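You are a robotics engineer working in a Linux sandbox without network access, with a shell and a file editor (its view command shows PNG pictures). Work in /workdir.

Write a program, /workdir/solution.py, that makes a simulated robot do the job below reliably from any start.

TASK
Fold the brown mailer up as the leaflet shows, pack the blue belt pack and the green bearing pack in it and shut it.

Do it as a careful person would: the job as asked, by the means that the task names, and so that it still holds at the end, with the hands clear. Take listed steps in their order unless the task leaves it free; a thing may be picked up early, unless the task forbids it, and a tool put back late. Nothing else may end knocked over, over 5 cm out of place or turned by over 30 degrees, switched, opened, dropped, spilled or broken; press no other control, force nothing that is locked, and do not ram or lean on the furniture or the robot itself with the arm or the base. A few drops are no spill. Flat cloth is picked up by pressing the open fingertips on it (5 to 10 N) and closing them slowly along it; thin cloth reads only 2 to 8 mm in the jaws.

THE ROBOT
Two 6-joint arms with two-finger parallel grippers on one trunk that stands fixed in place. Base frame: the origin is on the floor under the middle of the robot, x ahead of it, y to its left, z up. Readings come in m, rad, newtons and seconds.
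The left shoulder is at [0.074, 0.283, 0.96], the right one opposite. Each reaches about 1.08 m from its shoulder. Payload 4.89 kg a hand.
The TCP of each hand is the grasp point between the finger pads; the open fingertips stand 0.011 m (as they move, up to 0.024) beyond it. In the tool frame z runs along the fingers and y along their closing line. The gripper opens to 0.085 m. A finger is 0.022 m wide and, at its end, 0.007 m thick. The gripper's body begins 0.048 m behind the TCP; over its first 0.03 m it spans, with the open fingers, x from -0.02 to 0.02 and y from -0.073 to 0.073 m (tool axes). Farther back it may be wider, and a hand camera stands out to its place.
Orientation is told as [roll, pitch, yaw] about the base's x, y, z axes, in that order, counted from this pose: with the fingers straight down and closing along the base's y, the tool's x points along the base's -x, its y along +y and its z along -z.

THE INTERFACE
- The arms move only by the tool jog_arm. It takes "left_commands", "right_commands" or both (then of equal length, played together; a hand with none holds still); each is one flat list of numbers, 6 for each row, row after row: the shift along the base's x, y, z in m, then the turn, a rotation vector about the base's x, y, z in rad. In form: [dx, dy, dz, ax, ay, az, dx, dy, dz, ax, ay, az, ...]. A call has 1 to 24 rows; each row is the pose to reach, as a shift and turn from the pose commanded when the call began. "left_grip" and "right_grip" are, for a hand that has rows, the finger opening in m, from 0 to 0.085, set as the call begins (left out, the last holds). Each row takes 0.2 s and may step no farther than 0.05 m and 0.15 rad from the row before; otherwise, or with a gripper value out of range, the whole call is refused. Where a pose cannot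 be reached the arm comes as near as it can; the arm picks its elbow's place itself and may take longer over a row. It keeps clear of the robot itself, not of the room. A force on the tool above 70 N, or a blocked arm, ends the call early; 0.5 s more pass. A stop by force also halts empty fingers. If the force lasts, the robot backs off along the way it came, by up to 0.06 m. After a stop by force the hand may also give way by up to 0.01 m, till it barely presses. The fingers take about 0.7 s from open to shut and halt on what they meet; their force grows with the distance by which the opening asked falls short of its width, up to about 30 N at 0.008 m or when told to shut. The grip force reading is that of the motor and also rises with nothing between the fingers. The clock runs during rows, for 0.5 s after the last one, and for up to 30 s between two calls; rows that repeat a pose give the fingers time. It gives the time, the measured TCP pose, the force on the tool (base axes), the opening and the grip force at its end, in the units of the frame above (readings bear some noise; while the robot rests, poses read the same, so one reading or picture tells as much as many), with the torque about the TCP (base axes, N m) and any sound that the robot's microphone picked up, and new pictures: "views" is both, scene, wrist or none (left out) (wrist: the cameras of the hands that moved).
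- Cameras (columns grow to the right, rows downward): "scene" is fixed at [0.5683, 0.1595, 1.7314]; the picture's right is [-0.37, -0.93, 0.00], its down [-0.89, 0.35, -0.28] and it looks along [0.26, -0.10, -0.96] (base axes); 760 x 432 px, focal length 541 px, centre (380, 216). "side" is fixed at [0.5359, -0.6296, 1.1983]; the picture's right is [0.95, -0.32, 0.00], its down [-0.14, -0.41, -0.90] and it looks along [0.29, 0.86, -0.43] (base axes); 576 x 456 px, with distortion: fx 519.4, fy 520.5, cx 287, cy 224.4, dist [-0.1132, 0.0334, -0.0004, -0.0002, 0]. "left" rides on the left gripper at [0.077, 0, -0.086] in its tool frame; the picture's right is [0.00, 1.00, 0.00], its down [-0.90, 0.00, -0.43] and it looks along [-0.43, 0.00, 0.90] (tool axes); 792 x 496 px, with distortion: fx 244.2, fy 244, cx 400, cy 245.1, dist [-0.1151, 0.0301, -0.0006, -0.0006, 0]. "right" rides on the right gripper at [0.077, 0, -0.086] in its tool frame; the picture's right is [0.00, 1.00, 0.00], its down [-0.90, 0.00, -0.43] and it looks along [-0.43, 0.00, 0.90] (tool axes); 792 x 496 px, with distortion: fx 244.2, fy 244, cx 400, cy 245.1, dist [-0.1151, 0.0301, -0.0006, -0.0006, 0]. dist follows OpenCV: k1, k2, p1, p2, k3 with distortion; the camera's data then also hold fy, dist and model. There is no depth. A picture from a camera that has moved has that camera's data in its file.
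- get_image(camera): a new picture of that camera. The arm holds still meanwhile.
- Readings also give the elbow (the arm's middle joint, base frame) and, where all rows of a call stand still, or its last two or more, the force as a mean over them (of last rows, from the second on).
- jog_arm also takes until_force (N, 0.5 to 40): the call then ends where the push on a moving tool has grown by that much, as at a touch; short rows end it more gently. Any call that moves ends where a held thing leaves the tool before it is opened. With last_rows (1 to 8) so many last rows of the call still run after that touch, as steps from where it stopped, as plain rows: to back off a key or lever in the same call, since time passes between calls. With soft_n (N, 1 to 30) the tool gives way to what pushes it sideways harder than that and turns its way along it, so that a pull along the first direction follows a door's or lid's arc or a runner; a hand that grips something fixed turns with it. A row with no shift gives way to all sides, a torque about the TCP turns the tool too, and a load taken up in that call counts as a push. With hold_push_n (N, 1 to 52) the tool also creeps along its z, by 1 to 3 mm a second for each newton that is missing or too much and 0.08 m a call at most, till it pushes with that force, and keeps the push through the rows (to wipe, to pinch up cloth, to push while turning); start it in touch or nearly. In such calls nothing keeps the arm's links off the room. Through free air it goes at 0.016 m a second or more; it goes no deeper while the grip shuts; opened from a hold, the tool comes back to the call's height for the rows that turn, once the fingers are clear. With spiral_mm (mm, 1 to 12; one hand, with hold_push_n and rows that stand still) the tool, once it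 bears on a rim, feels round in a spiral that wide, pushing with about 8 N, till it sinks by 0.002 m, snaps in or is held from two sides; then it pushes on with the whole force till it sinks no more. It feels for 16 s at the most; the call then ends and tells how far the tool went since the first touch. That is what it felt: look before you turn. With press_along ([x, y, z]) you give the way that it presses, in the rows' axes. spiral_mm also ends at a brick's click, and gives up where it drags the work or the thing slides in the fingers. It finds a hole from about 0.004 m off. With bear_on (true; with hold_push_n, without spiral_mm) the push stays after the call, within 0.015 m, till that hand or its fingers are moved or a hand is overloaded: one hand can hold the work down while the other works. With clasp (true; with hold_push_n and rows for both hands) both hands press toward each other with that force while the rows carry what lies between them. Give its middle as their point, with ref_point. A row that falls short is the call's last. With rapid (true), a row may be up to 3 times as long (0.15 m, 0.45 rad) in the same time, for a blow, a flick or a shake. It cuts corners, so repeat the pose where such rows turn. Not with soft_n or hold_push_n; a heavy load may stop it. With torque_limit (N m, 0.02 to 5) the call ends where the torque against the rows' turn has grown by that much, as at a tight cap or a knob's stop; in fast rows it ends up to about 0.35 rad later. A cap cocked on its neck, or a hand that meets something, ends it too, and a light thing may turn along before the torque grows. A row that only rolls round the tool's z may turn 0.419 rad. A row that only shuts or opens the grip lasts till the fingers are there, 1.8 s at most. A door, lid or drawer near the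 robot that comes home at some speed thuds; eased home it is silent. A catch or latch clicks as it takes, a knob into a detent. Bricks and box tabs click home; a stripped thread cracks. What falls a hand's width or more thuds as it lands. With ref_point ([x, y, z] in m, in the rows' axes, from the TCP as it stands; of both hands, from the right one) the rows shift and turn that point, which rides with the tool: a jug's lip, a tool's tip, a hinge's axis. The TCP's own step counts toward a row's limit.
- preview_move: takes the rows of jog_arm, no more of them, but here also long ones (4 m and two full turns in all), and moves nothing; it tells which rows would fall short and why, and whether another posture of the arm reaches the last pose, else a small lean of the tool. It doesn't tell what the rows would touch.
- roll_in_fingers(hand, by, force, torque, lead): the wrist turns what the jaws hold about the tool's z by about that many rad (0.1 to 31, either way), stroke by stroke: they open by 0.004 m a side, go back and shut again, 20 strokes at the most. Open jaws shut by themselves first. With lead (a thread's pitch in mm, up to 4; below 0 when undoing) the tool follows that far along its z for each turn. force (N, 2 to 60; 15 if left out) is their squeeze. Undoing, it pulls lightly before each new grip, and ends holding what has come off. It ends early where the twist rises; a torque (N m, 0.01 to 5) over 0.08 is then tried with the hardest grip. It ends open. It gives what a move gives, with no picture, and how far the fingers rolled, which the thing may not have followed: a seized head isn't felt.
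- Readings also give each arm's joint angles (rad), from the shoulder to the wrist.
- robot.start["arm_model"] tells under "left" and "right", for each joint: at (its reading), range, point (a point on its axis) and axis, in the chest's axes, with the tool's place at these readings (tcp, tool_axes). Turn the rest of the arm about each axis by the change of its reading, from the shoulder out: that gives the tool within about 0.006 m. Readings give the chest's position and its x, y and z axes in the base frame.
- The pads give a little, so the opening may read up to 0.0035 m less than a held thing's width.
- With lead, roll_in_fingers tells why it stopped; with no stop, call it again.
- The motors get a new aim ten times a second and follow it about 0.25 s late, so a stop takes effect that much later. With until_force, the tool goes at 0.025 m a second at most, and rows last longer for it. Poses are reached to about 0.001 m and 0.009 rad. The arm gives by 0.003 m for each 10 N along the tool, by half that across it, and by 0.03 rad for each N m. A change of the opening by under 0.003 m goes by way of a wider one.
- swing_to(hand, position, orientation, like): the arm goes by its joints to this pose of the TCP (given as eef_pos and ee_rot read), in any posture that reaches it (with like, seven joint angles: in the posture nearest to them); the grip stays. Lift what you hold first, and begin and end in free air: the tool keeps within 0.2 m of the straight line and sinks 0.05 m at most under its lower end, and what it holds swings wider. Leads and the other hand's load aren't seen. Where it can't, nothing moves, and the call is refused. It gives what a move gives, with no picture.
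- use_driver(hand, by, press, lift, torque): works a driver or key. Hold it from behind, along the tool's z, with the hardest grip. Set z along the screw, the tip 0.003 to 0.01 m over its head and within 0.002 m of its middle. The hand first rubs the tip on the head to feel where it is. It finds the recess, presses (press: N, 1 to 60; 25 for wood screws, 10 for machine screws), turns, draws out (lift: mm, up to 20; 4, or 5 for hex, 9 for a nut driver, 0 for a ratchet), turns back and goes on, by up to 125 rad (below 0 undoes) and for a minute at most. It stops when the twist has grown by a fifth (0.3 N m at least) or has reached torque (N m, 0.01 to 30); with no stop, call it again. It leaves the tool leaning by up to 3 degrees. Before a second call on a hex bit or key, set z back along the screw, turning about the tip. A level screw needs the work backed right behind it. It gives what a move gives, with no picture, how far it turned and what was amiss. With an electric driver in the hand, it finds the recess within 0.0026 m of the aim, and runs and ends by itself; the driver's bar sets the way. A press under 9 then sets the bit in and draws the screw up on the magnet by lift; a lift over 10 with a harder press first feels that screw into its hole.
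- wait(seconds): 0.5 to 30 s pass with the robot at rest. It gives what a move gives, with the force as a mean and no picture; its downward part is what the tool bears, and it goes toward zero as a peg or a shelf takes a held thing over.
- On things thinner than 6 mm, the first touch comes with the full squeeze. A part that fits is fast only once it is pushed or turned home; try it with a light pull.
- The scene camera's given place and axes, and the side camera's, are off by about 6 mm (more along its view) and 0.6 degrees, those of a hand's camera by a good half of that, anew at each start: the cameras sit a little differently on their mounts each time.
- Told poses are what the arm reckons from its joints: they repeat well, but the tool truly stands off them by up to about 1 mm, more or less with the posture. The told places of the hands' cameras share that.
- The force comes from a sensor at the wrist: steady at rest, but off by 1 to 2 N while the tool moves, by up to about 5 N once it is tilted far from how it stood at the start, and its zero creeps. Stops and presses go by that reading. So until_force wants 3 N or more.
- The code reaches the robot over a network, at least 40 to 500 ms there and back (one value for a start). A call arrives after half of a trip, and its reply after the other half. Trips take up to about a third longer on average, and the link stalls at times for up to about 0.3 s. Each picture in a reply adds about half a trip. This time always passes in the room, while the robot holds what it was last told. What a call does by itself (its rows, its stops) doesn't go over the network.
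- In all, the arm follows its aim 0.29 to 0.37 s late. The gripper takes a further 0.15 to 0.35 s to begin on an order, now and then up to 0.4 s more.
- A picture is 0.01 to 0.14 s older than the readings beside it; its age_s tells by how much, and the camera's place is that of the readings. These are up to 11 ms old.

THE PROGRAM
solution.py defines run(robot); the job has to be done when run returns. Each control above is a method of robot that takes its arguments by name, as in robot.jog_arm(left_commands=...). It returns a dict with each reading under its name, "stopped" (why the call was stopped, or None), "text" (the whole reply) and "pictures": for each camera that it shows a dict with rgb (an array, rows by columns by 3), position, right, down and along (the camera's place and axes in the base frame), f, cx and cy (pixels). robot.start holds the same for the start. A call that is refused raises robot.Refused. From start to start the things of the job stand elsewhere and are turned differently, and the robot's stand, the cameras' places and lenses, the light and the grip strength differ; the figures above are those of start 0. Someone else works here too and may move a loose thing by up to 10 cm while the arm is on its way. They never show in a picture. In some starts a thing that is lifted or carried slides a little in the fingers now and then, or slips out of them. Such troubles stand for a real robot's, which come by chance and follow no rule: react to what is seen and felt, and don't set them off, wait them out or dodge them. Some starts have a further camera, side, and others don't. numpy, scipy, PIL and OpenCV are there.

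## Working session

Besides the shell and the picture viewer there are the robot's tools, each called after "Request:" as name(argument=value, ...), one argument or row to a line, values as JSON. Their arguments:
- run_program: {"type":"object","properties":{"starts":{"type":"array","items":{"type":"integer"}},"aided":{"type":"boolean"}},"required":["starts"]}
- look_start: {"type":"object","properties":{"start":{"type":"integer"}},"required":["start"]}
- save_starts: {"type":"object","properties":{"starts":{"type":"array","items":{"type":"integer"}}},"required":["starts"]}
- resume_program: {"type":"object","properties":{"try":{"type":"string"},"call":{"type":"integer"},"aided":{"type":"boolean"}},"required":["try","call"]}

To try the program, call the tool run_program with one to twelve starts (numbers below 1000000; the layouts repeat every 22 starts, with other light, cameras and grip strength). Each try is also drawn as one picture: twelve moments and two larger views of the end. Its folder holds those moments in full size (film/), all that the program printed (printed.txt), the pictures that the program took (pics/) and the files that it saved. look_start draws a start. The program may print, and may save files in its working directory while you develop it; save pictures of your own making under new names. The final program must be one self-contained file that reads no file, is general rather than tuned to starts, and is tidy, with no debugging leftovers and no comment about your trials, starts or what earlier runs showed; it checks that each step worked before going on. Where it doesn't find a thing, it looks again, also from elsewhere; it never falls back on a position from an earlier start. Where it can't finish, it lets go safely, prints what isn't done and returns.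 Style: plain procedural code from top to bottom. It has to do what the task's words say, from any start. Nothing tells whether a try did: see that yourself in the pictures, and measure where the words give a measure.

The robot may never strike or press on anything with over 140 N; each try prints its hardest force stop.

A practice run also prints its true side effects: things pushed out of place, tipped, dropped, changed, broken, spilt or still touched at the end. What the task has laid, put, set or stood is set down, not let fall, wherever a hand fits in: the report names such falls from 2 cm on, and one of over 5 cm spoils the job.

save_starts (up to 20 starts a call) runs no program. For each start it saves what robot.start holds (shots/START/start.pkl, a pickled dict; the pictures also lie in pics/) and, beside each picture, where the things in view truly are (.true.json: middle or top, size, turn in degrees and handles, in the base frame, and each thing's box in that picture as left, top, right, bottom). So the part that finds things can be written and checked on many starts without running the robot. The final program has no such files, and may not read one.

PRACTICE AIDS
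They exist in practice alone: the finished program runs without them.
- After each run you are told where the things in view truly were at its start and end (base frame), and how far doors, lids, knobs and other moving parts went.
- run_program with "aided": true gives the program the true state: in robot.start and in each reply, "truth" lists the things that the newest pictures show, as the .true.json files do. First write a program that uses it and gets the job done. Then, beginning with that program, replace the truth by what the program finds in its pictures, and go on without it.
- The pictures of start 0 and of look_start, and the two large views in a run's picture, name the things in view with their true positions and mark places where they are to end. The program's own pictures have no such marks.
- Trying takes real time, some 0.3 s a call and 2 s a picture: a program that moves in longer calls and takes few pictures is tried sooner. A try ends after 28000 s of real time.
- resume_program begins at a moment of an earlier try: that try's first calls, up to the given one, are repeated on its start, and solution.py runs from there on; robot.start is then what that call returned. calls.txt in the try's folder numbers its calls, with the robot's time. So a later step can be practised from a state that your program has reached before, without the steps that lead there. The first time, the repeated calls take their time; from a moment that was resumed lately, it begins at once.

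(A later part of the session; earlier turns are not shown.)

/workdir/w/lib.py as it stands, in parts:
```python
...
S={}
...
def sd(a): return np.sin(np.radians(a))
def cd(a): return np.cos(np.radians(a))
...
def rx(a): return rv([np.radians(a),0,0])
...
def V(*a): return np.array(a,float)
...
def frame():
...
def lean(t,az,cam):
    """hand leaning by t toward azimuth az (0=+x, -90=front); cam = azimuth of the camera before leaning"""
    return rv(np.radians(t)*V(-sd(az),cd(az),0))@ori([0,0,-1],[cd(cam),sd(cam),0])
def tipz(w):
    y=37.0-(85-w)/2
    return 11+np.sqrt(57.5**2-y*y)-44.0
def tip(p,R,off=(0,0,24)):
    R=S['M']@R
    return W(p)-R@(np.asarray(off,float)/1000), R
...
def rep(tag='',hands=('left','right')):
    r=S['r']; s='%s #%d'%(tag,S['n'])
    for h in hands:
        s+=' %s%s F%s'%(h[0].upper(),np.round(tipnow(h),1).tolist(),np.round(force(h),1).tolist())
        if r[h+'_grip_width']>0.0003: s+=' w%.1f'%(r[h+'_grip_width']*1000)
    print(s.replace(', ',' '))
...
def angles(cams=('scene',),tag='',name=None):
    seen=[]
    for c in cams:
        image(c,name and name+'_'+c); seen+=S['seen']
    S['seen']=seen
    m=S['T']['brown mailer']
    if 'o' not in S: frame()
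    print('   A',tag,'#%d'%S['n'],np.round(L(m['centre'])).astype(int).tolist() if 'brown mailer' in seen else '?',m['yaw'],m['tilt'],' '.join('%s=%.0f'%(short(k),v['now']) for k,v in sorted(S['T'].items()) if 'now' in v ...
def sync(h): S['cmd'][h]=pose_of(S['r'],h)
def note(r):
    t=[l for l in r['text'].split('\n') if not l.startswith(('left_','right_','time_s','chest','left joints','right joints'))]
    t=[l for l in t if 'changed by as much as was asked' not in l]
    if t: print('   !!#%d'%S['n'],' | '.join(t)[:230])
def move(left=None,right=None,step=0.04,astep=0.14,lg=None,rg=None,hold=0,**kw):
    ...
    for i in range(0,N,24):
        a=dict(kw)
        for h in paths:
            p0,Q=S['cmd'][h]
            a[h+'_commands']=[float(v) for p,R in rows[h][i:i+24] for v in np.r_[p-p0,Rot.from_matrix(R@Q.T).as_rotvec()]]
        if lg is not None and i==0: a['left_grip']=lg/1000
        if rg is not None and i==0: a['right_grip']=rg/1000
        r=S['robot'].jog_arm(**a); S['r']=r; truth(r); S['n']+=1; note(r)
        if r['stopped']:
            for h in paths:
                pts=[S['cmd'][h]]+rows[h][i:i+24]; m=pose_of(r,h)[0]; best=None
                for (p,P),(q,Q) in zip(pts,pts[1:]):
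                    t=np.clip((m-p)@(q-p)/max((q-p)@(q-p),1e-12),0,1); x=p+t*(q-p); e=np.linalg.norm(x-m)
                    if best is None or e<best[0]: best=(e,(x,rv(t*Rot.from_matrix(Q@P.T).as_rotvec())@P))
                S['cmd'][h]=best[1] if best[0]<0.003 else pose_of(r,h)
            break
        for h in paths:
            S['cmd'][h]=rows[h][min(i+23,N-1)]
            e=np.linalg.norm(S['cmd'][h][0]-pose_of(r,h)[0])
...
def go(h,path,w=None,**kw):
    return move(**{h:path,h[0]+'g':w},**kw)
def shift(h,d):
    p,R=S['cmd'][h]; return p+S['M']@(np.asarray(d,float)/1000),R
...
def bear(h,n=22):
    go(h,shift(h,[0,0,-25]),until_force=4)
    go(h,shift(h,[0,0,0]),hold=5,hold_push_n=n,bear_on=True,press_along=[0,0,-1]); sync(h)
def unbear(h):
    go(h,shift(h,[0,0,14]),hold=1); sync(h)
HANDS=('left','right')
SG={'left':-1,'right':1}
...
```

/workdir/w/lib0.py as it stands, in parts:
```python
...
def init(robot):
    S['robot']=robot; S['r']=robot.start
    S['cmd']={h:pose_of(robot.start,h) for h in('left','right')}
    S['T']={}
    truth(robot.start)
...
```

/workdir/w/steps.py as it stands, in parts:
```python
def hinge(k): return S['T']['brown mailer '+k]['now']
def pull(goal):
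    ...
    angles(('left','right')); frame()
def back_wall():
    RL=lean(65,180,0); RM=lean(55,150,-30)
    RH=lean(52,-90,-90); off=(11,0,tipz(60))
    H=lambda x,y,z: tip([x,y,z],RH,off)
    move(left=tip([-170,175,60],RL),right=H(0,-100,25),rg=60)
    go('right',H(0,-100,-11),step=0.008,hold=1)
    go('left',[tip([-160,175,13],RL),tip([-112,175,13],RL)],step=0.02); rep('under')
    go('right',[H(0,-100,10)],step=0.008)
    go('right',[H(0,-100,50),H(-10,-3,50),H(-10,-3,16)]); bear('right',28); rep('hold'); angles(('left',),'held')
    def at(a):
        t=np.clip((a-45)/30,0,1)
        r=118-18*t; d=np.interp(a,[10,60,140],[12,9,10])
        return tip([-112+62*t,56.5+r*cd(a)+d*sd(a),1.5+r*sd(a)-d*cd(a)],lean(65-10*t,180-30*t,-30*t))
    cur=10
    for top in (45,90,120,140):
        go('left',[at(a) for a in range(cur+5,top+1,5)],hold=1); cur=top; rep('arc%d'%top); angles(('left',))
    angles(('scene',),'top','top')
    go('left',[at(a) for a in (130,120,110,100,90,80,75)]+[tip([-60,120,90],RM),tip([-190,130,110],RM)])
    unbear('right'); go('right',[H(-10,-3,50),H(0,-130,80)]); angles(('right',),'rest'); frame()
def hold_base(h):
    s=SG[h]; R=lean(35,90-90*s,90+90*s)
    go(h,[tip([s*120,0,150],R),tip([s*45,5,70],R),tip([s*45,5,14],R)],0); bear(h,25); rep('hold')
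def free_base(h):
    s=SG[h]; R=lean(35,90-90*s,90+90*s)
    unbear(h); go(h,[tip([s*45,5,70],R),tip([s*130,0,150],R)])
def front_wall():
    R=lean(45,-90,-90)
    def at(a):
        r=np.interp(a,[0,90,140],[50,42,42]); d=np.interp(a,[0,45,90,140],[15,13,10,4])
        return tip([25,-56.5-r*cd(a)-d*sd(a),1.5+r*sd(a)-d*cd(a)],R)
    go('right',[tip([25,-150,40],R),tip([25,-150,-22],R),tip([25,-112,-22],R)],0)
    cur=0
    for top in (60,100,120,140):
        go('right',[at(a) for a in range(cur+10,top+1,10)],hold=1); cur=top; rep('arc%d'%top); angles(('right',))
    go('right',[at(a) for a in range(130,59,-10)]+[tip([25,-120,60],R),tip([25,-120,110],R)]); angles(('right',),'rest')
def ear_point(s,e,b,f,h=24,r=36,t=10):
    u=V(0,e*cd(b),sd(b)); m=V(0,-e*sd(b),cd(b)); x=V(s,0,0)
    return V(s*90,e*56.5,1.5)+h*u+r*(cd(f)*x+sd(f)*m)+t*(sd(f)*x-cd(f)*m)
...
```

```bash
cd /workdir && ./lg
```

```text
/workdir/runs/010_start7
table #3 L[-153.0 71.5 -0.9] F[-0.2 0.4 0.8]
table #4 R[153.0 71.8 -1.2] F[-0.4 -0.0 0.4]
pulled #5 L[-148.0 66.6 -0.4] F[-0.7 0.1 -0.1] R[148.4 66.8 -1.3] F[1.4 -0.1 0.2]
   A  #8 [0, -2, 2] -90.0 0 
under #11 L[-112.0 174.7 12.9] F[-1.3 -1.0 -2.0] R[0.3 -93.8 -2.4] F[0.1 -1.0 2.7] w60.1
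hold #15 L[-111.5 174.3 13.3] F[-1.9 -1.2 -3.0] R[-10.3 4.1 10.2] F[2.0 0.9 28.7] w61.6
   A held #16 [1, -1, 1] -90.0 0 bw=9 LW=12 l=4
arc45 #17 L[-111.8 146.0 77.4] F[-0.9 0.8 -3.3] R[-10.4 4.0 10.2] F[1.8 1.2 28.7] w61.6
   A  #18 [1, -1, 1] -90.0 0 bw=36 LW=25 l=8
arc90 #19 L[-49.7 65.0 101.9] F[-0.7 -0.7 0.5] R[-10.5 4.0 10.2] F[1.9 1.4 28.4] w61.6
   A  #20 [1, -1, 1] -90.0 0 bw=9 LW=47
arc120 #21 L[-49.6 14.3 93.4] F[-0.4 -1.2 0.6] R[-10.5 4.0 10.2] F[1.1 1.5 28.4] w61.6
   A  #22 [1, -1, 1] -90.0 0 bw=9 LW=47
arc140 #23 L[-49.3 -14.8 73.9] F[-0.8 -1.5 0.4] R[-10.5 4.0 10.2] F[1.4 0.9 28.5] w61.6
   A  #24 [1, -1, 1] -90.0 0 bw=9
   A top #25 [1, -1, 1] -90.0 0 bw=9
   !!#27 stopped in row 2 (right hand): the held thing left the tool; the commanded pose is now the measured one
   A rest #29 [1, -1, 2] -90.0 0 bw=9 LW=47
hold #32 L[-45.2 5.0 8.0] F[-2.2 -6.6 24.4] R[-0.4 -123.0 89.2] F[-0.1 -1.1 2.5] w60.1
arc60 #34 L[-44.9 5.4 7.9] F[0.6 -4.2 25.9] R[25.2 -90.8 34.6] F[-0.8 -3.5 -1.7]
   A  #35 [0, 1, 1] -90.0 0 bw=9 fw=59 LW=47
arc100 #36 L[-44.9 5.5 7.9] F[0.6 -3.9 26.0] R[25.4 -58.6 46.3] F[0.1 -4.3 1.0]
   A  #37 [0, 1, 1] -90.0 0 bw=9 fw=96 LW=47
arc120 #38 L[-45.2 6.7 8.1] F[-1.0 0.5 24.6] R[25.3 -43.3 44.9] F[0.8 -7.9 5.0]
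   A  #39 [0, 4, 1] -88.0 0 bw=10 fw=109 LW=47
arc140 #40 L[-46.6 8.5 8.1] F[-2.2 7.8 24.0] R[23.8 -30.3 41.0] F[-0.7 -11.9 14.8]
   A  #41 [-1, 9, 1] -84.0 0 bw=10 fw=116 LW=47
   A rest #43 [-1, 9, 1] -84.0 0 bw=10 fw=60 LW=47
ear90 #45 R[102.6 -37.5 39.8] F[5.5 -1.4 -2.9]
   A  #46 [-1, 9, 1] -84.0 0 bw=10 fw=77 rfe=90
ear #47 R[64.0 -45.6 35.5] F[0.0 -0.3 -0.3]
   A  #48 [-3, 5, 1] -87.0 0 bw=10 fw=52 rfe=153
   A rest #50 [-3, 5, 1] -87.0 0 bw=10 fw=51 LW=47 rfe=80
   !!#51 stops so far: 1, the hardest at 70 N | stopped in row 8 (right hand): the force on the tool passed its limit at 70 N (the readings are from after the stop); the commanded pose is now the measured one
   !!#52 stops so far: 1, the hardest at 70 N
ear90 #52 R[99.7 75.4 40.6] F[-0.8 -0.2 -0.5]
   A  #53 [-12, 3, 1] -86.0 0 bw=11 fw=51 rfe=80
   !!#54 stops so far: 1, the hardest at 70 N
ear #54 R[63.5 76.5 32.2] F[-0.3 -0.5 -0.4]
   A  #55 [-12, 3, 1] -86.0 0 bw=11 fw=51 rfe=80
   !!#56 stops so far: 1, the hardest at 70 N
   A rest #57 [-12, 3, 1] -86.0 0 bw=11 fw=51 rfe=80
   !!#58 stops so far: 1, the hardest at 70 N
   !!#59 stops so far: 1, the hardest at 70 N
   A  #61 [-12, 4, 12] -86.0 10 fw=51 rfe=80
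   !!#62 stops so far: 1, the hardest at 70 N
   !!#63 stops so far: 1, the hardest at 70 N
   !!#64 stops so far: 1, the hardest at 70 N
hold #64 L[-117.9 3.7 151.1] F[0.3 -0.2 -0.4] R[44.7 6.1 7.5] F[0.8 -7.5 24.8]
   !!#65 stops so far: 1, the hardest at 70 N
   !!#66 stops so far: 1, the hardest at 70 N
ear90 #66 L[-100.6 -44.4 43.6] F[-1.6 0.2 -0.9]
   A  #67 [10, 2, 1] -82.0 0 bw=12 fw=49 lfe=71 rfe=75
   !!#68 stops so far: 1, the hardest at 70 N
ear #68 L[-63.3 -51.3 38.0] F[-1.1 0.3 -0.2]
   A  #69 [10, 2, 1] -82.0 0 bw=12 fw=46 lfe=123 rfe=75
   !!#70 stops so far: 1, the hardest at 70 N
   A rest #71 [10, 2, 1] -82.0 0 bw=12 fw=49 lfe=62 rfe=75
   !!#72 stops so far: 2, the hardest at 70 N | stopped in row 8 (left hand): the force on the tool passed its limit at 70 N (the readings are from after the stop); the commanded pose is now the measured one
   !!#73 stops so far: 2, the hardest at 70 N
ear90 #73 L[-100.7 74.5 39.8] F[-0.4 -0.6 -1.4]
   A  #74 [22, -1, 1] -84.0 0 bw=11 fw=49 lfe=62 LW=46 rfe=75
   !!#75 stops so far: 2, the hardest at 70 N
ear #75 L[-64.3 76.4 30.5] F[-0.2 -0.3 -0.9]
   A  #76 [22, -1, 1] -84.0 0 bw=11 fw=49 LW=46 rfe=75
   !!#77 stops so far: 2, the hardest at 70 N
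   A rest #78 [22, -1, 1] -84.0 0 bw=11 fw=49 lfe=62 rfe=75
```

View /workdir/runs/010_start7/film.png

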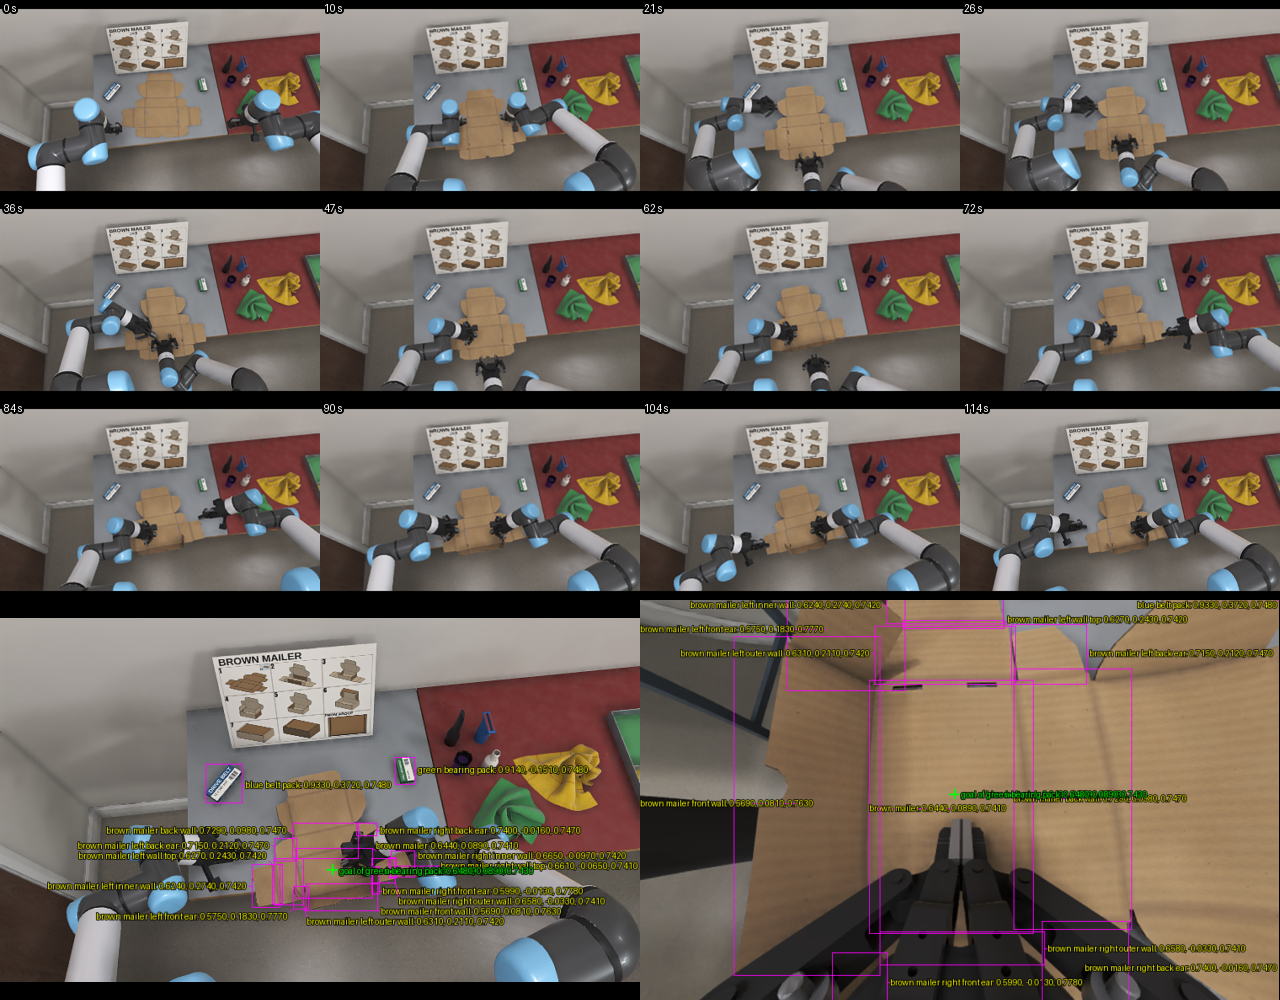

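```bash
cd /workdir && ls runs/010_start7 runs/010_start7/pics | head -80
```

```text
runs/010_start7:
calls.txt
ear_left-1_left.png
ear_left1_left.png
ear_right-1_right.png
ear_right1_right.png
film
film.png
log.txt
pics
printed.txt
solution.py
top_scene.png

runs/010_start7/pics:
000_left.json
000_left.png
000_right.json
000_right.png
000_scene.json
000_scene.png
000_side.json
000_side.png
009_left.json
009_left.png
010_right.json
010_right.png
021_left.json
021_left.png
023_left.json
023_left.png
026_left.json
026_left.png
028_left.json
028_left.png
030_left.json
030_left.png
031_scene.json
031_scene.png
036_right.json
036_right.png
044_right.json
044_right.png
046_right.json
046_right.png
048_right.json
048_right.png
050_right.json
050_right.png
053_right.json
053_right.png
057_right.json
057_right.png
059_right.json
059_right.png
062_right.json
062_right.png
066_right.json
066_right.png
068_right.json
068_right.png
070_right.json
070_right.png
074_left.json
074_left.png
075_right.json
075_right.png
083_left.json
083_left.png
085_left.json
085_left.png
088_left.json
088_left.png
091_left.json
091_left.png
094_left.json
094_left.png
096_left.json
096_left.png
```

```bash
cd /workdir && python3 - <<'EOF'
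import re
s=open('w/lib.py').read()
s=s.replace("""    t=[l for l in t if 'changed by as much as was asked' not in l]""","""    t=[l for l in t if 'changed by as much as was asked' not in l and not (l.startswith('stops so far') and len(l)<50)]""")
s=s.replace("""        if r['stopped']:
            for h in paths:
                pts""","""        if r['stopped'] and 'passed its limit' in r['stopped']: rep('HARD'); angles(('scene','left','right'),'hard','hard'); raise SystemError('hard stop')
        if r['stopped'] and 'left the tool' in r['stopped']:
            for h in paths: sync(h)
            return move(**{h:rows[h][i+1:] or rows[h][-1:] for h in paths},step=step,astep=astep,**kw)
        if r['stopped']:
            for h in paths:
                pts""")
s=s.replace("""    go(h,shift(h,[0,0,14]),hold=1); sync(h)""","""    w=S['r'][h+'_grip_width']*1000
    go(h,shift(h,[0,0,14]),w+4 if w>5 else None,hold=1); sync(h)""")
open('w/lib.py','w').write(s)
s=open('w/steps.py').read()
a=s.index('def back_wall'); b=s.index('def ear_point')
s=s[:a]+'''def back_wall():
    RL=lean(65,180,0)
    RH=lean(52,-90,-90); off=(11,0,tipz(60))
    H=lambda x,y,z: tip([x,y,z],RH,off)
    move(left=tip([-170,175,60],RL),right=H(0,-100,25),rg=60)
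    go('right',H(0,-100,-24),step=0.008,hold=1); angles(('left',),'seesaw')
    go('left',[tip([-160,175,13],RL),tip([-72,175,13],RL)],step=0.03); rep('under')
    go('right',[H(0,-100,10)],step=0.008)
    go('right',[H(0,-100,55),H(-10,-8,55),H(-10,-8,20)]); angles(('right',),'propped'); bear('right',28); rep('hold'); angles(('right',),'held')
    def at(a):
        t=np.clip((a-30)/60,0,1)
        r=118; d=np.interp(a,[10,60,140],[12,9,10])
        return tip([-72,56.5+r*cd(a)+d*sd(a),1.5+r*sd(a)-d*cd(a)],lean(65,180-20*t,-20*t))
    cur=10
    for top in (45,90,120,145):
        go('left',[at(a) for a in range(cur+5,top+1,5)],hold=1); cur=top; rep('arc%d'%top); angles(('left',))
    angles(('scene',),'top','top')
    R=at(90)[1]; R=S['M'].T@R
    go('left',[at(a) for a in (135,125,115,105,95,85,75,65,55)]+[tip([-190,135,100],R)])
    unbear('right'); go('right',[H(-10,-8,50),H(0,-130,80)]); angles(('right',),'rest'); frame()
def hold_base(h):
    s=SG[h]; R=lean(0,0,-90); P=lambda x,y,z: tip([s*x,y,z],R,(0,0,tipz(50)))
    go(h,[P(190,10,130),P(42,20,130),P(42,22,14)],50); bear(h,25); rep('hold')
def free_base(h):
    s=SG[h]; R=lean(0,0,-90); P=lambda x,y,z: tip([s*x,y,z],R,(0,0,tipz(50)))
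    unbear(h); go(h,[P(42,15,110),P(160,0,130)])
def front_wall():
    R=lean(45,-90,-90); X=55
    def at(a):
        r=np.interp(a,[0,90,140],[50,42,42]); d=np.interp(a,[0,45,90,140],[15,13,10,4])
        return tip([X,-56.5-r*cd(a)-d*sd(a),1.5+r*sd(a)-d*cd(a)],R)
    go('right',[tip([X,-150,40],R),tip([X,-150,-22],R),tip([X,-112,-22],R)],0)
    cur=0
    for top in (100,120,140):
        go('right',[at(a) for a in range(cur+10,top+1,10)],hold=1); cur=top; rep('arc%d'%top); angles(('right',))
    go('right',[at(a) for a in range(130,59,-10)]+[tip([X,-120,60],R),tip([X,-120,110],R)]); angles(('right',),'rest')
'''+s[b:]
open('w/steps.py','w').write(s)
EOF
./mk
```

```text
(no output)
```

Request:
run_program(
  starts=[7],
  aided=true,
)

```text
start 7: the program ran to its end; ended at 117 s after 78 calls; force stops 0; side effects: mailer is still touched; picture: runs/011_start7/film.png
truly, at the start (base frame, m): brown mailer middle [0.751, 0.106, 0.741], turned -95.0 degrees; blue belt pack middle [0.933, 0.372, 0.748], turned -41.0 degrees; brown mailer inside top [0.755, 0.106, 0.743], turned -95.0 degrees; green bearing pack middle [0.914, -0.151, 0.748], turned 3.0 degrees; brown mailer right inner wall middle [0.735, -0.08, 0.741], turned to 0.0 degrees (shut 90.0, open 0.0); brown mailer left front ear middle [0.677, 0.228, 0.741], turned to -0.0 degrees (shut 90.0, open 0.0); green cloth middle [0.738, -0.399, 0.755], its own corners [[0.784, -0.355, 0.741], [0.672, -0.386, 0.741], [0.655, -0.457, 0.741], [0.863, -0.426, 0.741]], 30% lying open; brown mailer right front ear middle [0.657, -0.001, 0.741], turned to -0.0 degrees (shut 90.0, open 0.0); brown mailer right wall top middle [0.738, -0.048, 0.741], turned to 0.0 degrees (shut 90.0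, open 0.0); brown mailer left inner wall middle [0.767, 0.292, 0.741], turned to 0.0 degrees (shut 90.0, open 0.0); brown mailer left wall top middle [0.764, 0.261, 0.741], turned to 0.0 degrees (shut 90.0, open 0.0); brown mailer left outer wall middle [0.761, 0.228, 0.741], turned to -0.0 degrees (shut 90.0, open 0.0); brown mailer right outer wall middle [0.74, -0.016, 0.741], turned to -0.0 degrees (shut 90.0, open 0.0); purple dusting nozzle middle [0.902, -0.305, 0.779], turned -90.0 degrees; brown mailer front wall middle [0.666, 0.114, 0.741], turned to 0.0 degrees (shut 90.0, open 0.0); brown mailer right back ear middle [0.825, -0.015, 0.741], turned to 0.0 degrees (shut 90.0, open 0.0)
truly, at the end (base frame, m): brown mailer middle [0.642, 0.099, 0.741], turned -84.0 degrees; blue belt pack middle [0.933, 0.372, 0.748], turned -41.0 degrees; brown mailer inside top [0.646, 0.1, 0.743], turned -84.0 degrees; green bearing pack middle [0.914, -0.151, 0.748], turned 3.0 degrees; brown mailer back wall middle [0.711, 0.107, 0.768], turned to 64.3 degrees (shut 90.0, open 0.0); brown mailer right back ear middle [0.7, 0.006, 0.776], turned to 67.9 degrees (shut 90.0, open 0.0); brown mailer right outer wall middle [0.655, -0.022, 0.742], turned to 0.3 degrees (shut 90.0, open 0.0); brown mailer right front ear middle [0.601, -0.001, 0.778], turned to 77.5 degrees (shut 90.0, open 0.0); brown mailer front wall middle [0.57, 0.091, 0.765], turned to 55.5 degrees (shut 90.0, open 0.0); brown mailer left lid wing middle [0.726, 0.209, 0.849], turned to 34.0 degrees (shut 90.0, open 0.0); brown mailer lid middle [0.747, 0.111, 0.843], turned to -0.2 degrees (shut 90.0, open 0.0); brown mailer right wall top middle [0.659, -0.054, 0.742], turned to -0.0 degrees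 (shut 90.0, open 0.0); brown mailer left back ear middle [0.678, 0.201, 0.777], turned to 73.4 degrees (shut 90.0, open 0.0); brown mailer right lid wing middle [0.759, 0.008, 0.844], turned to 0.0 degrees (shut 90.0, open 0.0); brown mailer left inner wall middle [0.621, 0.285, 0.742], turned to -0.0 degrees (shut 90.0, open 0.0); brown mailer left wall top middle [0.625, 0.253, 0.742], turned to 0.0 degrees (shut 90.0, open 0.0)
truly, parts that move: brown mailer right inner wall turns from 90 (shut) to 0 (open) degrees: 0 at the start, 0 to 0 on the way, 0 at the end; brown mailer left front ear turns from 90 (shut) to 0 (open) degrees: -0 at the start, -0 to 127 on the way, 64.6 at the end; brown mailer right front ear turns from 90 (shut) to 0 (open) degrees: -0 at the start, -0 to 150.4 on the way, 77.5 at the end; brown mailer right wall top turns from 90 (shut) to 0 (open) degrees: 0 at the start, 0 to 0 on the way, -0 at the end; brown mailer left inner wall turns from 90 (shut) to 0 (open) degrees: 0 at the start, 0 to 0 on the way, -0 at the end; brown mailer left wall top turns from 90 (shut) to 0 (open) degrees: 0 at the start, 0 to 0 on the way, 0 at the end; brown mailer left outer wall turns from 90 (shut) to 0 (open) degrees: -0 at the start, -0 to 0.2 on the way, 0.1 at the end; brown mailer right outer wall turns from 90 (shut) to 0 (open) degrees: -0 at the start, -0 to 0.3 on the way, 0.3 at the end
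```

```bash
cd /workdir && ./lg
```

```text
/workdir/runs/011_start7
table #3 L[-153.0 71.4 -0.9] F[0.7 -0.0 0.9]
table #4 R[152.7 71.6 -1.4] F[-0.0 -0.6 0.6]
pulled #5 L[-148.4 66.4 -0.4] F[-1.6 0.6 -0.2] R[147.9 66.7 -1.3] F[1.8 -0.0 -0.1]
   A  #8 [0, -1, 1] -90.0 0 
   A seesaw #11 [0, -3, 11] -90.0 21 
under #12 L[-72.9 174.6 12.9] F[-0.9 -0.0 -1.8] R[-0.2 -92.9 -16.3] F[0.1 -1.1 3.1] w60.1
   A propped #15 [0, -4, 9] -90.0 17 
hold #17 L[-72.6 174.4 12.7] F[-0.7 -0.9 -4.9] R[-10.8 0.7 10.2] F[2.8 0.8 24.6] w61.2
   A held #18 [0, -3, 1] -91.0 0 bw=14 LW=33 l=4
arc45 #19 L[-73.0 146.9 78.4] F[-2.5 0.5 -2.6] R[-10.8 0.6 10.2] F[0.7 1.0 27.6] w61.6
   A  #20 [0, -3, 1] -91.0 0 bw=44 LW=38 l=7
arc90 #21 L[-72.5 65.4 120.1] F[-1.6 0.7 0.9] R[-10.7 0.5 10.2] F[1.3 0.1 28.0] w61.6
   A  #22 [0, -3, 1] -91.0 0 bw=86 LW=18 l=7
arc120 #23 L[-72.6 5.0 108.8] F[-1.2 -0.2 0.3] R[-10.7 0.5 10.2] F[1.0 0.6 27.9] w61.6
   A  #24 [0, -3, 1] -91.0 0 bw=116 LW=18 l=6
arc145 #25 L[-72.1 -26.5 86.5] F[3.9 20.6 25.2] R[-11.1 -0.9 10.0] F[2.6 -2.4 27.0] w61.6
   A  #26 [0, -4, 1] -90.0 0 bw=142 lbe=-16 LW=26 l=-11 rbe=-16
   A top #27 [0, -4, 1] -90.0 0 bw=142 lbe=-16 LW=26 l=-11 rbe=-16
   off right 13
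   A rest #31 [0, -4, 1] -90.0 0 bw=71 lbe=-2 LW=18
hold #34 L[-41.6 21.7 1.9] F[-1.3 -7.4 25.4] w51.5 R[-1.0 -121.1 89.8] F[-0.2 -0.7 1.9] w64.7
arc100 #36 L[-41.6 22.9 1.8] F[-0.2 -5.1 24.5] w51.1 R[54.6 -58.4 45.7] F[-0.2 -4.2 0.5]
   A  #37 [0, 2, 1] -90.0 0 bw=71 fw=96 lbe=-2 LW=18
arc120 #38 L[-41.6 23.0 1.8] F[-0.3 -4.8 23.7] w51.1 R[54.7 -41.5 42.7] F[-0.0 -4.0 2.0]
   A  #39 [0, 2, 1] -90.0 0 bw=71 fw=114 lbe=-2 LW=18 rbe=-2
arc140 #40 L[-41.6 23.0 1.8] F[-0.3 -4.5 23.6] w51.1 R[54.4 -26.7 33.8] F[-0.1 -2.1 4.8]
   A  #41 [0, 2, 1] -90.0 0 bw=71 fw=132 lbe=-2 LW=18 rbe=-2
   A rest #43 [0, 2, 1] -90.0 0 bw=71 fw=68 lbe=-2 LW=18 rbe=-2
ear90 #45 R[100.0 -32.8 37.8] F[0.5 -0.9 -1.2]
   A  #46 [0, 2, 1] -90.0 0 bw=71 fw=74 lbe=-2 rbe=-2 rfe=87
ear #47 R[64.1 -41.7 34.4] F[-0.3 -0.1 0.0]
   A  #48 [0, 2, 1] -90.0 0 bw=71 fw=61 lbe=-2 LW=18 rbe=-2 rfe=150
   A rest #50 [0, 2, 1] -90.0 0 bw=71 fw=60 lbe=-2 LW=18 rfe=78
   off right 14
ear90 #52 R[100.1 29.7 36.4] F[-0.4 -0.1 -0.7]
   A  #53 [-9, 3, 1] -88.0 0 bw=77 fw=60 lbe=-2 rbe=76 rfe=78
ear #54 R[63.3 38.3 32.7] F[0.3 -1.0 -0.5]
   A  #55 [-9, 3, 1] -88.0 0 bw=70 fw=60 lbe=-2 rbe=133 rfe=78
   A rest #57 [-9, 3, 1] -88.0 0 bw=69 fw=60 lbe=-2 LW=18 rbe=68
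   A  #61 [-9, 3, 1] -88.0 0 lbe=-2 LW=18 rbe=68 rfe=78
hold #64 L[-150.8 2.8 132.3] F[0.6 -0.0 -0.2] w56.2 R[41.1 22.5 1.3] F[1.6 -7.6 26.3] w51.9
ear90 #66 L[-99.9 -37.7 40.9] F[-1.0 0.0 -0.7]
   A  #67 [10, 2, 1] -84.0 0 bw=68 fw=61 lbe=-2 lfe=73 rbe=68 rfe=78
ear #68 L[-63.8 -46.2 36.4] F[-0.5 0.1 0.2]
   A  #69 [10, 2, 1] -84.0 0 bw=68 fw=55 lbe=-2 lfe=127 rbe=68 rfe=78
   A rest #71 [10, 2, 1] -84.0 0 bw=68 fw=56 lfe=65 rbe=68 rfe=78
ear90 #73 L[-99.9 31.6 37.8] F[-0.8 -0.1 -1.3]
   A  #74 [10, 2, 1] -84.0 0 bw=75 fw=56 lbe=74 lfe=65 LW=18 rbe=68 rfe=78
ear #75 L[-63.7 40.7 35.3] F[-3.1 -1.1 0.4]
   A  #76 [10, 2, 1] -84.0 0 bw=60 fw=56 lbe=143 lfe=65 LW=71 rbe=68 rfe=78
   A rest #78 [10, 2, 1] -84.0 0 bw=64 fw=56 lbe=73 LW=34 rbe=68 rfe=78
```

```bash
cd /workdir/runs/011_start7 && ls film pics | tr '\n' ' ' && sed -n 48,66p calls.txt | tr '\n' ';' && python3 -c "
import cv2,numpy as np
a=[cv2.imread(f) for f in ['ear_right-1_right.png','ear_right1_right.png','ear_left-1_left.png','ear_left1_left.png']]
cv2.imwrite('/tmp/m.png',np.vstack([np.hstack(a[:2]),np.hstack(a[2:])]))"
```

```text
film: 00_0s.png 01_12s.png 02_26s.png 03_31s.png 04_42s.png 05_49s.png 06_61s.png 07_73s.png 08_87s.png 09_94s.png 10_108s.png 11_117s.png  pics: 000_left.json 000_left.png 000_right.json 000_right.png 000_scene.json 000_scene.png 000_side.json 000_side.png 009_left.json 009_left.png 010_right.json 010_right.png 014_left.json 014_left.png 019_right.json 019_right.png 023_right.json 023_right.png 025_left.json 025_left.png 028_left.json 028_left.png 030_left.json 030_left.png 033_left.json 033_left.png 034_scene.json 034_scene.png 039_right.json 039_right.png 047_right.json 047_right.png 049_right.json 049_right.png 051_right.json 051_right.png 054_right.json 054_right.png 058_right.json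 058_right.png 060_right.json 060_right.png 062_right.json 062_right.png 066_right.json 066_right.png 068_right.json 068_right.png 071_right.json 071_right.png 074_left.json 074_left.png 075_right.json 075_right.png 083_left.json 083_left.png 085_left.json 085_left.png 088_left.json 088_left.png 091_left.json 091_left.png 094_left.json 094_left.png 096_left.json 096_left.png 48 74.9 s get_image;49 77.5 s jog_arm;50 77.6 s get_image;51 79.9 s jog_arm;52 82.2 s jog_arm;53 82.2 s get_image;54 84.0 s jog_arm;55 84.0 s get_image;56 86.6 s jog_arm;57 86.7 s get_image;58 88.4 s jog_arm;59 90.5 s jog_arm;60 90.6 s get_image;61 90.8 s get_image;62 94.3 s jog_arm;63 95.9 s jog_arm;64 98.4 s jog_arm;65 101.1 s jog_arm;66 103.3 s jog_arm;
```

View /tmp/m.png

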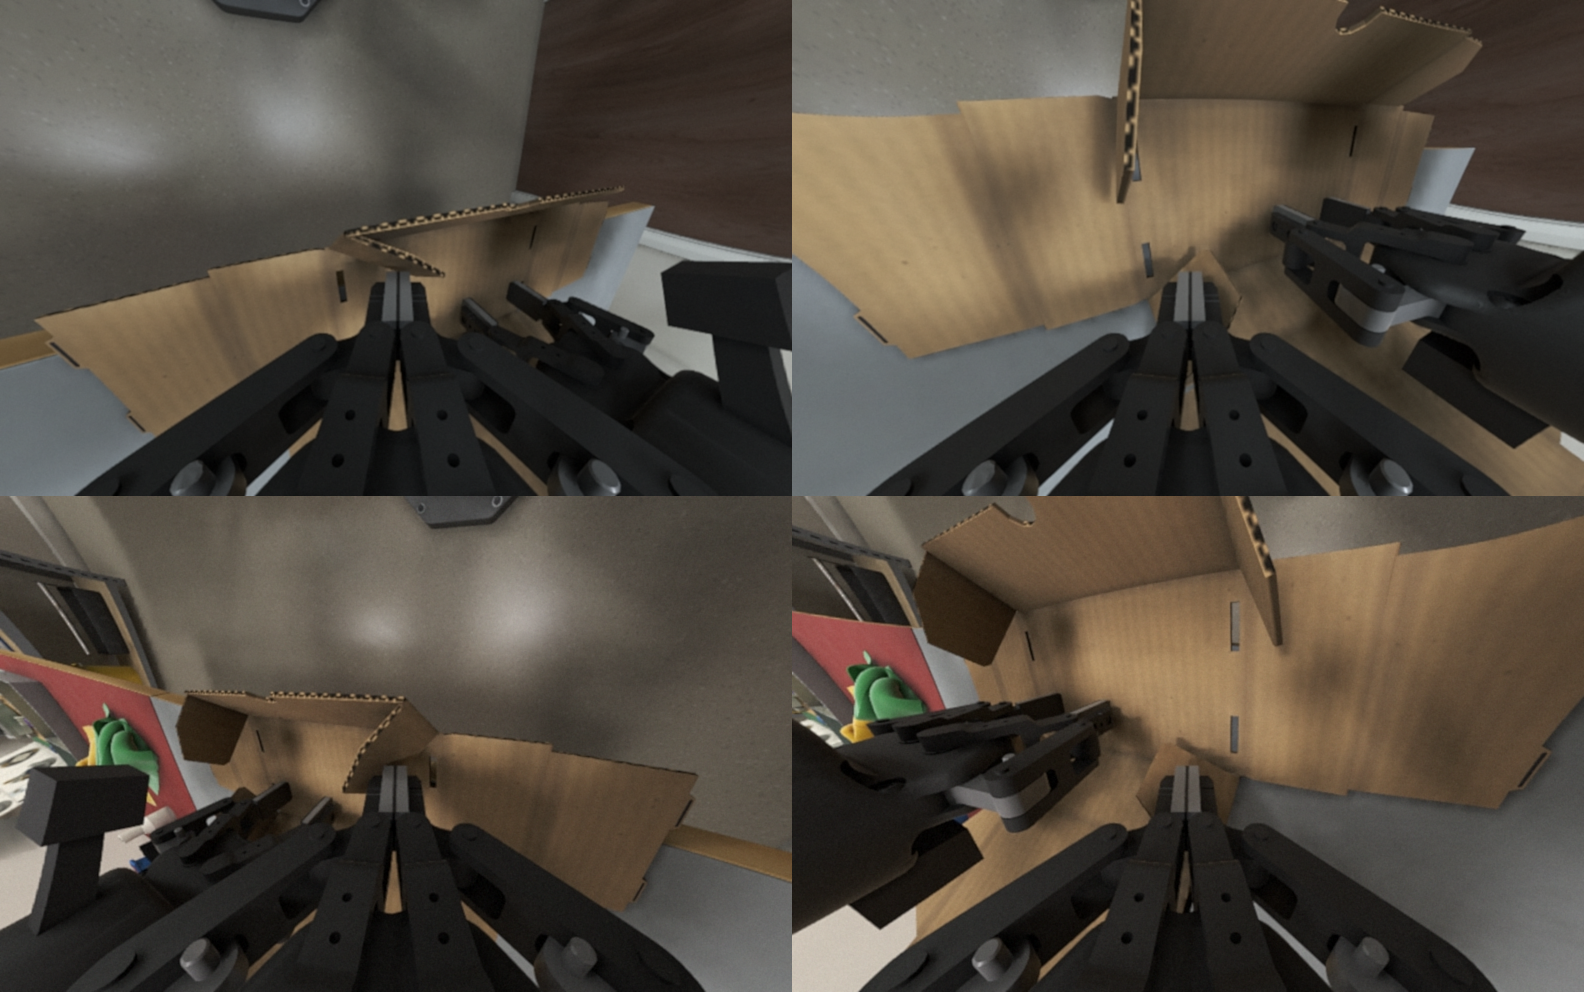

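```bash
cd /workdir && python3 - <<'EOF'
s=open('w/steps.py').read()
a=s.index("    def at(a):\n        t=np.clip((a-30)/60"); 
s=s[:a]+'''    def at(a):
        t=np.clip((a-30)/60,0,1)
        r=np.interp(a,[85,120],[118,80]); d=np.interp(a,[10,60,140,170],[12,9,11,12])
        return tip([-72,56.5+r*cd(a)+d*sd(a),1.5+r*sd(a)-d*cd(a)],lean(65,180-20*t,-20*t))
    go('left',[at(a) for a in range(15,126,5)],hold=1); rep('arc'); angles(('left',))
    unbear('right'); go('right',[H(-10,-40,20),H(0,-210,40)],hold=1); angles(('left',),'free')
    go('left',[at(a) for a in range(130,161,5)],hold=1); rep('arc'); angles(('left',))
    go('left',[at(a) for a in range(165,181,5)],until_force=10); rep('arc'); angles(('left','scene'),'top','top')
    R=S['M'].T@at(90)[1]
    go('left',[at(a) for a in range(165,59,-10)]+[tip([-190,135,110],R)]); angles(('right',),'rest'); frame()
def hold_base(h):
    s=SG[h]; R=lean(0,0,-90); P=lambda x,y,z: tip([s*x,y,z],R,(0,0,tipz(40)))
    go(h,[P(200,5,130),P(32,5,110),P(32,15,50),P(32,15,14)],40,hold=1); bear(h,25); rep('hold')
def free_base(h):
    s=SG[h]; R=lean(0,0,-90); P=lambda x,y,z: tip([s*x,y,z],R,(0,0,tipz(40)))
    unbear(h); go(h,[P(32,10,50),P(32,5,110),P(200,0,130)])
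def front_wall():
    R=lean(45,-90,-90); X=62
    def at(a):
        r=np.interp(a,[0,90,140],[50,42,42]); d=np.interp(a,[0,45,90,135,180],[15,13,9,2,9])
        return tip([X,-56.5-r*cd(a)-d*sd(a),1.5+r*sd(a)-d*cd(a)],R)
    go('right',[tip([X,-150,40],R),tip([X,-150,-22],R),tip([X,-112,-22],R)],0,hold=1)
    go('right',[at(a) for a in range(10,131,10)],hold=1); rep('arc'); angles(('right',))
    unbear('left'); go('left',shift('left',[0,-5,45]))
    go('right',[at(a) for a in range(140,161,10)],hold=1); rep('arc'); angles(('right',))
    go('right',[at(a) for a in range(165,186,5)],until_force=12); rep('arc'); angles(('right',),'top','ftop')
    go('right',[at(a) for a in range(160,129,-10)]); go('left',shift('left',[0,5,-45]),40,hold=1); bear('left',25)
    go('right',[at(a) for a in range(120,59,-10)]+[tip([X,-120,60],R),tip([X,-120,110],R)]); angles(('right',),'rest'); frame()
def ear_point(s,e,b,f,h=24,r=36,t=10):
    u=V(0,e*cd(b),sd(b)); m=V(0,-e*sd(b),cd(b)); x=V(s,0,0)
    return V(s*90,e*56.5,1.5)+h*u+r*(cd(f)*x+sd(f)*m)+t*(sd(f)*x-cd(f)*m)
def ears(h,top=160):
    s=SG[h]; az=90-90*s
    for e,k in ((-1,'front wall'),(1,'back wall')):
        b=hinge(k)
        Rf=lambda f: rx(np.interp(f,[30,120],[-e*(95-b),12*(e>0)]))@lean(np.interp(f,[30,110],[45,25]),az,-90)
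        at=lambda f: tip(ear_point(s,e,b,f),Rf(f))
        p=ear_point(s,e,b,0,t=28); R=Rf(0)
        go(h,[tip([s*180,p[1],110],R),tip([s*175,p[1],50],R),tip(p,R)],0,hold=1)
        go(h,[at(f) for f in np.linspace(0,top,12)],hold=1); rep('ear',(h,)); angles((h,))
        go(h,[at(f) for f in np.linspace(top-15,60,6)]+[tip([s*150,e*45,45],Rf(60)),tip([s*180,e*45,110],Rf(60))]); angles((h,),'rest')
def lift_side(h):
    s=SG[h]; R=lean(50,-90,-90)
    def at(a):
        r=95; d=np.interp(a,[0,90],[13,8]); y=np.interp(a,[0,15],[-46,-40])
        return tip([s*(93.3+r*cd(a)+d*sd(a)),y,1.5+r*sd(a)-d*cd(a)],R)
    go(h,[tip([s*190,-90,100],R),tip([s*188,-80,-25],R),tip([s*188,-47,-25],R)],0,hold=1)
    go(h,[at(a) for a in range(0,81,10)],hold=1); rep('lift',(h,)); angles((h,))
    go(h,[at(a) for a in range(70,19,-10)]+[shift_tip(at(20),[0,-45,0]),shift_tip(at(20),[s*40,-45,90])]); angles((h,),'rest')
def shift_tip(P,d): return P[0]+S['M']@V(*d)/1000,P[1]
def wrap_side(h):
    s=SG[h]; az=90-90*s; w=45
    def P(x,z,t,w=w): return tip([s*x,0,z],lean(t,az,-90),(0,s*(w/2+3),tipz(w)-3))
    A=lambda a: P(93.3+100*cd(a)+4.5*sd(a),1.5+100*sd(a)-4.5*cd(a),np.clip(88-a,0,50))
    B=lambda a: P(91-42*sd(a)+4.5*cd(a),61+42*cd(a)+4.5*sd(a),0)
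    go(h,[P(245,110,50),P(235,52,50),P(195,52,50)],w,hold=1); angles((h,),'at','w0')
    go(h,[A(a) for a in range(35,91,5)],hold=1); rep('up',(h,)); angles((h,),'','w1')
    go(h,[B(a) for a in range(10,91,10)],hold=1); rep('over',(h,)); angles((h,),'','w2')
    go(h,[P(49,z,0) for z in range(60,19,-8)],hold=1); rep('down',(h,)); angles((h,),'','w3')
    for v in (34,23,12,0):
        c=95.5-max(v,10)/2
        go(h,tip([s*c,0,20],lean(0,az,-90),(0,0,tipz(v))),v,hold=4); rep('close',(h,)); angles((h,),'','w4_%d'%v)
    go(h,shift(h,[0,0,0]),26,hold=4); angles((h,),'open','w5')
    go(h,shift(h,[0,0,80])); angles((h,'scene'),'off','w6')
def hold_far(h):
    s=SG[h]; R=lean(20,90-90*s,-90)
    go(h,[tip([s*150,0,130],R),tip([s*45,0,110],R),tip([s*45,0,16],R)],0,hold=1); bear(h,25); rep('hold')
'''
open('w/steps.py','w').write(s)
EOF
cat > w/r.py <<'EOF'
def run(robot):
    init(robot); frame()
    pull((0.642,0.10,-90)); back_wall()
    hold_base('left'); front_wall(); ears('right')
    free_base('left'); angles(('left','right')); frame(); hold_base('right'); ears('left')
    lift_side('left'); free_base('right'); angles(('left','right')); frame(); hold_far('right'); wrap_side('left')
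EOF
./mk
```

```text
(no output)
```

Request:
run_program(
  starts=[7],
  aided=true,
)

```text
start 7: the program ran to its end; ended at 173 s after 108 calls; force stops 0; side effects: mailer on the floor; packing is still touched; picture: runs/012_start7/film.png
truly, at the start (base frame, m): brown mailer middle [0.751, 0.106, 0.741], turned -95.0 degrees; blue belt pack middle [0.933, 0.372, 0.748], turned -41.0 degrees; brown mailer inside top [0.755, 0.106, 0.743], turned -95.0 degrees; green bearing pack middle [0.914, -0.151, 0.748], turned 3.0 degrees; brown mailer right inner wall middle [0.735, -0.08, 0.741], turned to 0.0 degrees (shut 90.0, open 0.0); brown mailer left front ear middle [0.677, 0.228, 0.741], turned to -0.0 degrees (shut 90.0, open 0.0); green cloth middle [0.738, -0.399, 0.755], its own corners [[0.784, -0.355, 0.741], [0.672, -0.386, 0.741], [0.655, -0.457, 0.741], [0.863, -0.426, 0.741]], 30% lying open; brown mailer right front ear middle [0.657, -0.001, 0.741], turned to -0.0 degrees (shut 90.0, open 0.0); brown mailer right wall top middle [0.738, -0.048, 0.741], turned to 0.0 degrees (shut 90.0, open 0.0); brown mailer left inner wall middle [0.767, 0.292, 0.741], turned to 0.0 degrees (shut 90.0, open 0.0); brown mailer left wall top middle [0.764, 0.261, 0.741], turned to 0.0 degrees (shut 90.0, open 0.0); brown mailer left outer wall middle [0.761, 0.228, 0.741], turned to -0.0 degrees (shut 90.0, open 0.0); brown mailer right outer wall middle [0.74, -0.016, 0.741], turned to -0.0 degrees (shut 90.0, open 0.0); purple dusting nozzle middle [0.902, -0.305, 0.779], turned -90.0 degrees; brown mailer front wall middle [0.666, 0.114, 0.741], turned to 0.0 degrees (shut 90.0, open 0.0); brown mailer right back ear middle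 [0.825, -0.015, 0.741], turned to 0.0 degrees (shut 90.0, open 0.0)
truly, at the end (base frame, m): brown mailer middle [0.651, 0.016, 0.049], turned -116.0 degrees; blue belt pack middle [0.933, 0.372, 0.748], turned -41.0 degrees; brown mailer inside top [0.655, 0.014, 0.047], turned -116.0 degrees; green bearing pack middle [0.914, -0.151, 0.748], turned 3.0 degrees; green cloth middle [0.738, -0.399, 0.755], its own corners [[0.784, -0.355, 0.741], [0.672, -0.386, 0.741], [0.655, -0.457, 0.741], [0.863, -0.426, 0.741]], 30% lying open; purple dusting nozzle middle [0.902, -0.305, 0.779], turned -90.0 degrees; mailer leaflet middle [1.119, 0.132, 0.883], turned -90.0 degrees
truly, parts that move: brown mailer right inner wall turns from 90 (shut) to 0 (open) degrees: 0 at the start, 0 to 0 on the way, 0 at the end; brown mailer left front ear turns from 90 (shut) to 0 (open) degrees: -0 at the start, -0 to -0 on the way, 0 at the end; brown mailer right front ear turns from 90 (shut) to 0 (open) degrees: -0 at the start, -0 to -0 on the way, 0 at the end; brown mailer right wall top turns from 90 (shut) to 0 (open) degrees: 0 at the start, 0 to 0 on the way, 0 at the end; brown mailer left inner wall turns from 90 (shut) to 0 (open) degrees: 0 at the start, 0 to 0 on the way, 0 at the end; brown mailer left wall top turns from 90 (shut) to 0 (open) degrees: 0 at the start, 0 to 0 on the way, 0 at the end; brown mailer left outer wall turns from 90 (shut) to 0 (open) degrees: -0 at the start, -0 to -0 on the way, 0 at the end; brown mailer right outer wall turns from 90 (shut) to 0 (open) degrees: -0 at the start, -0 to 0.1 on the way, 0 at the end
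```

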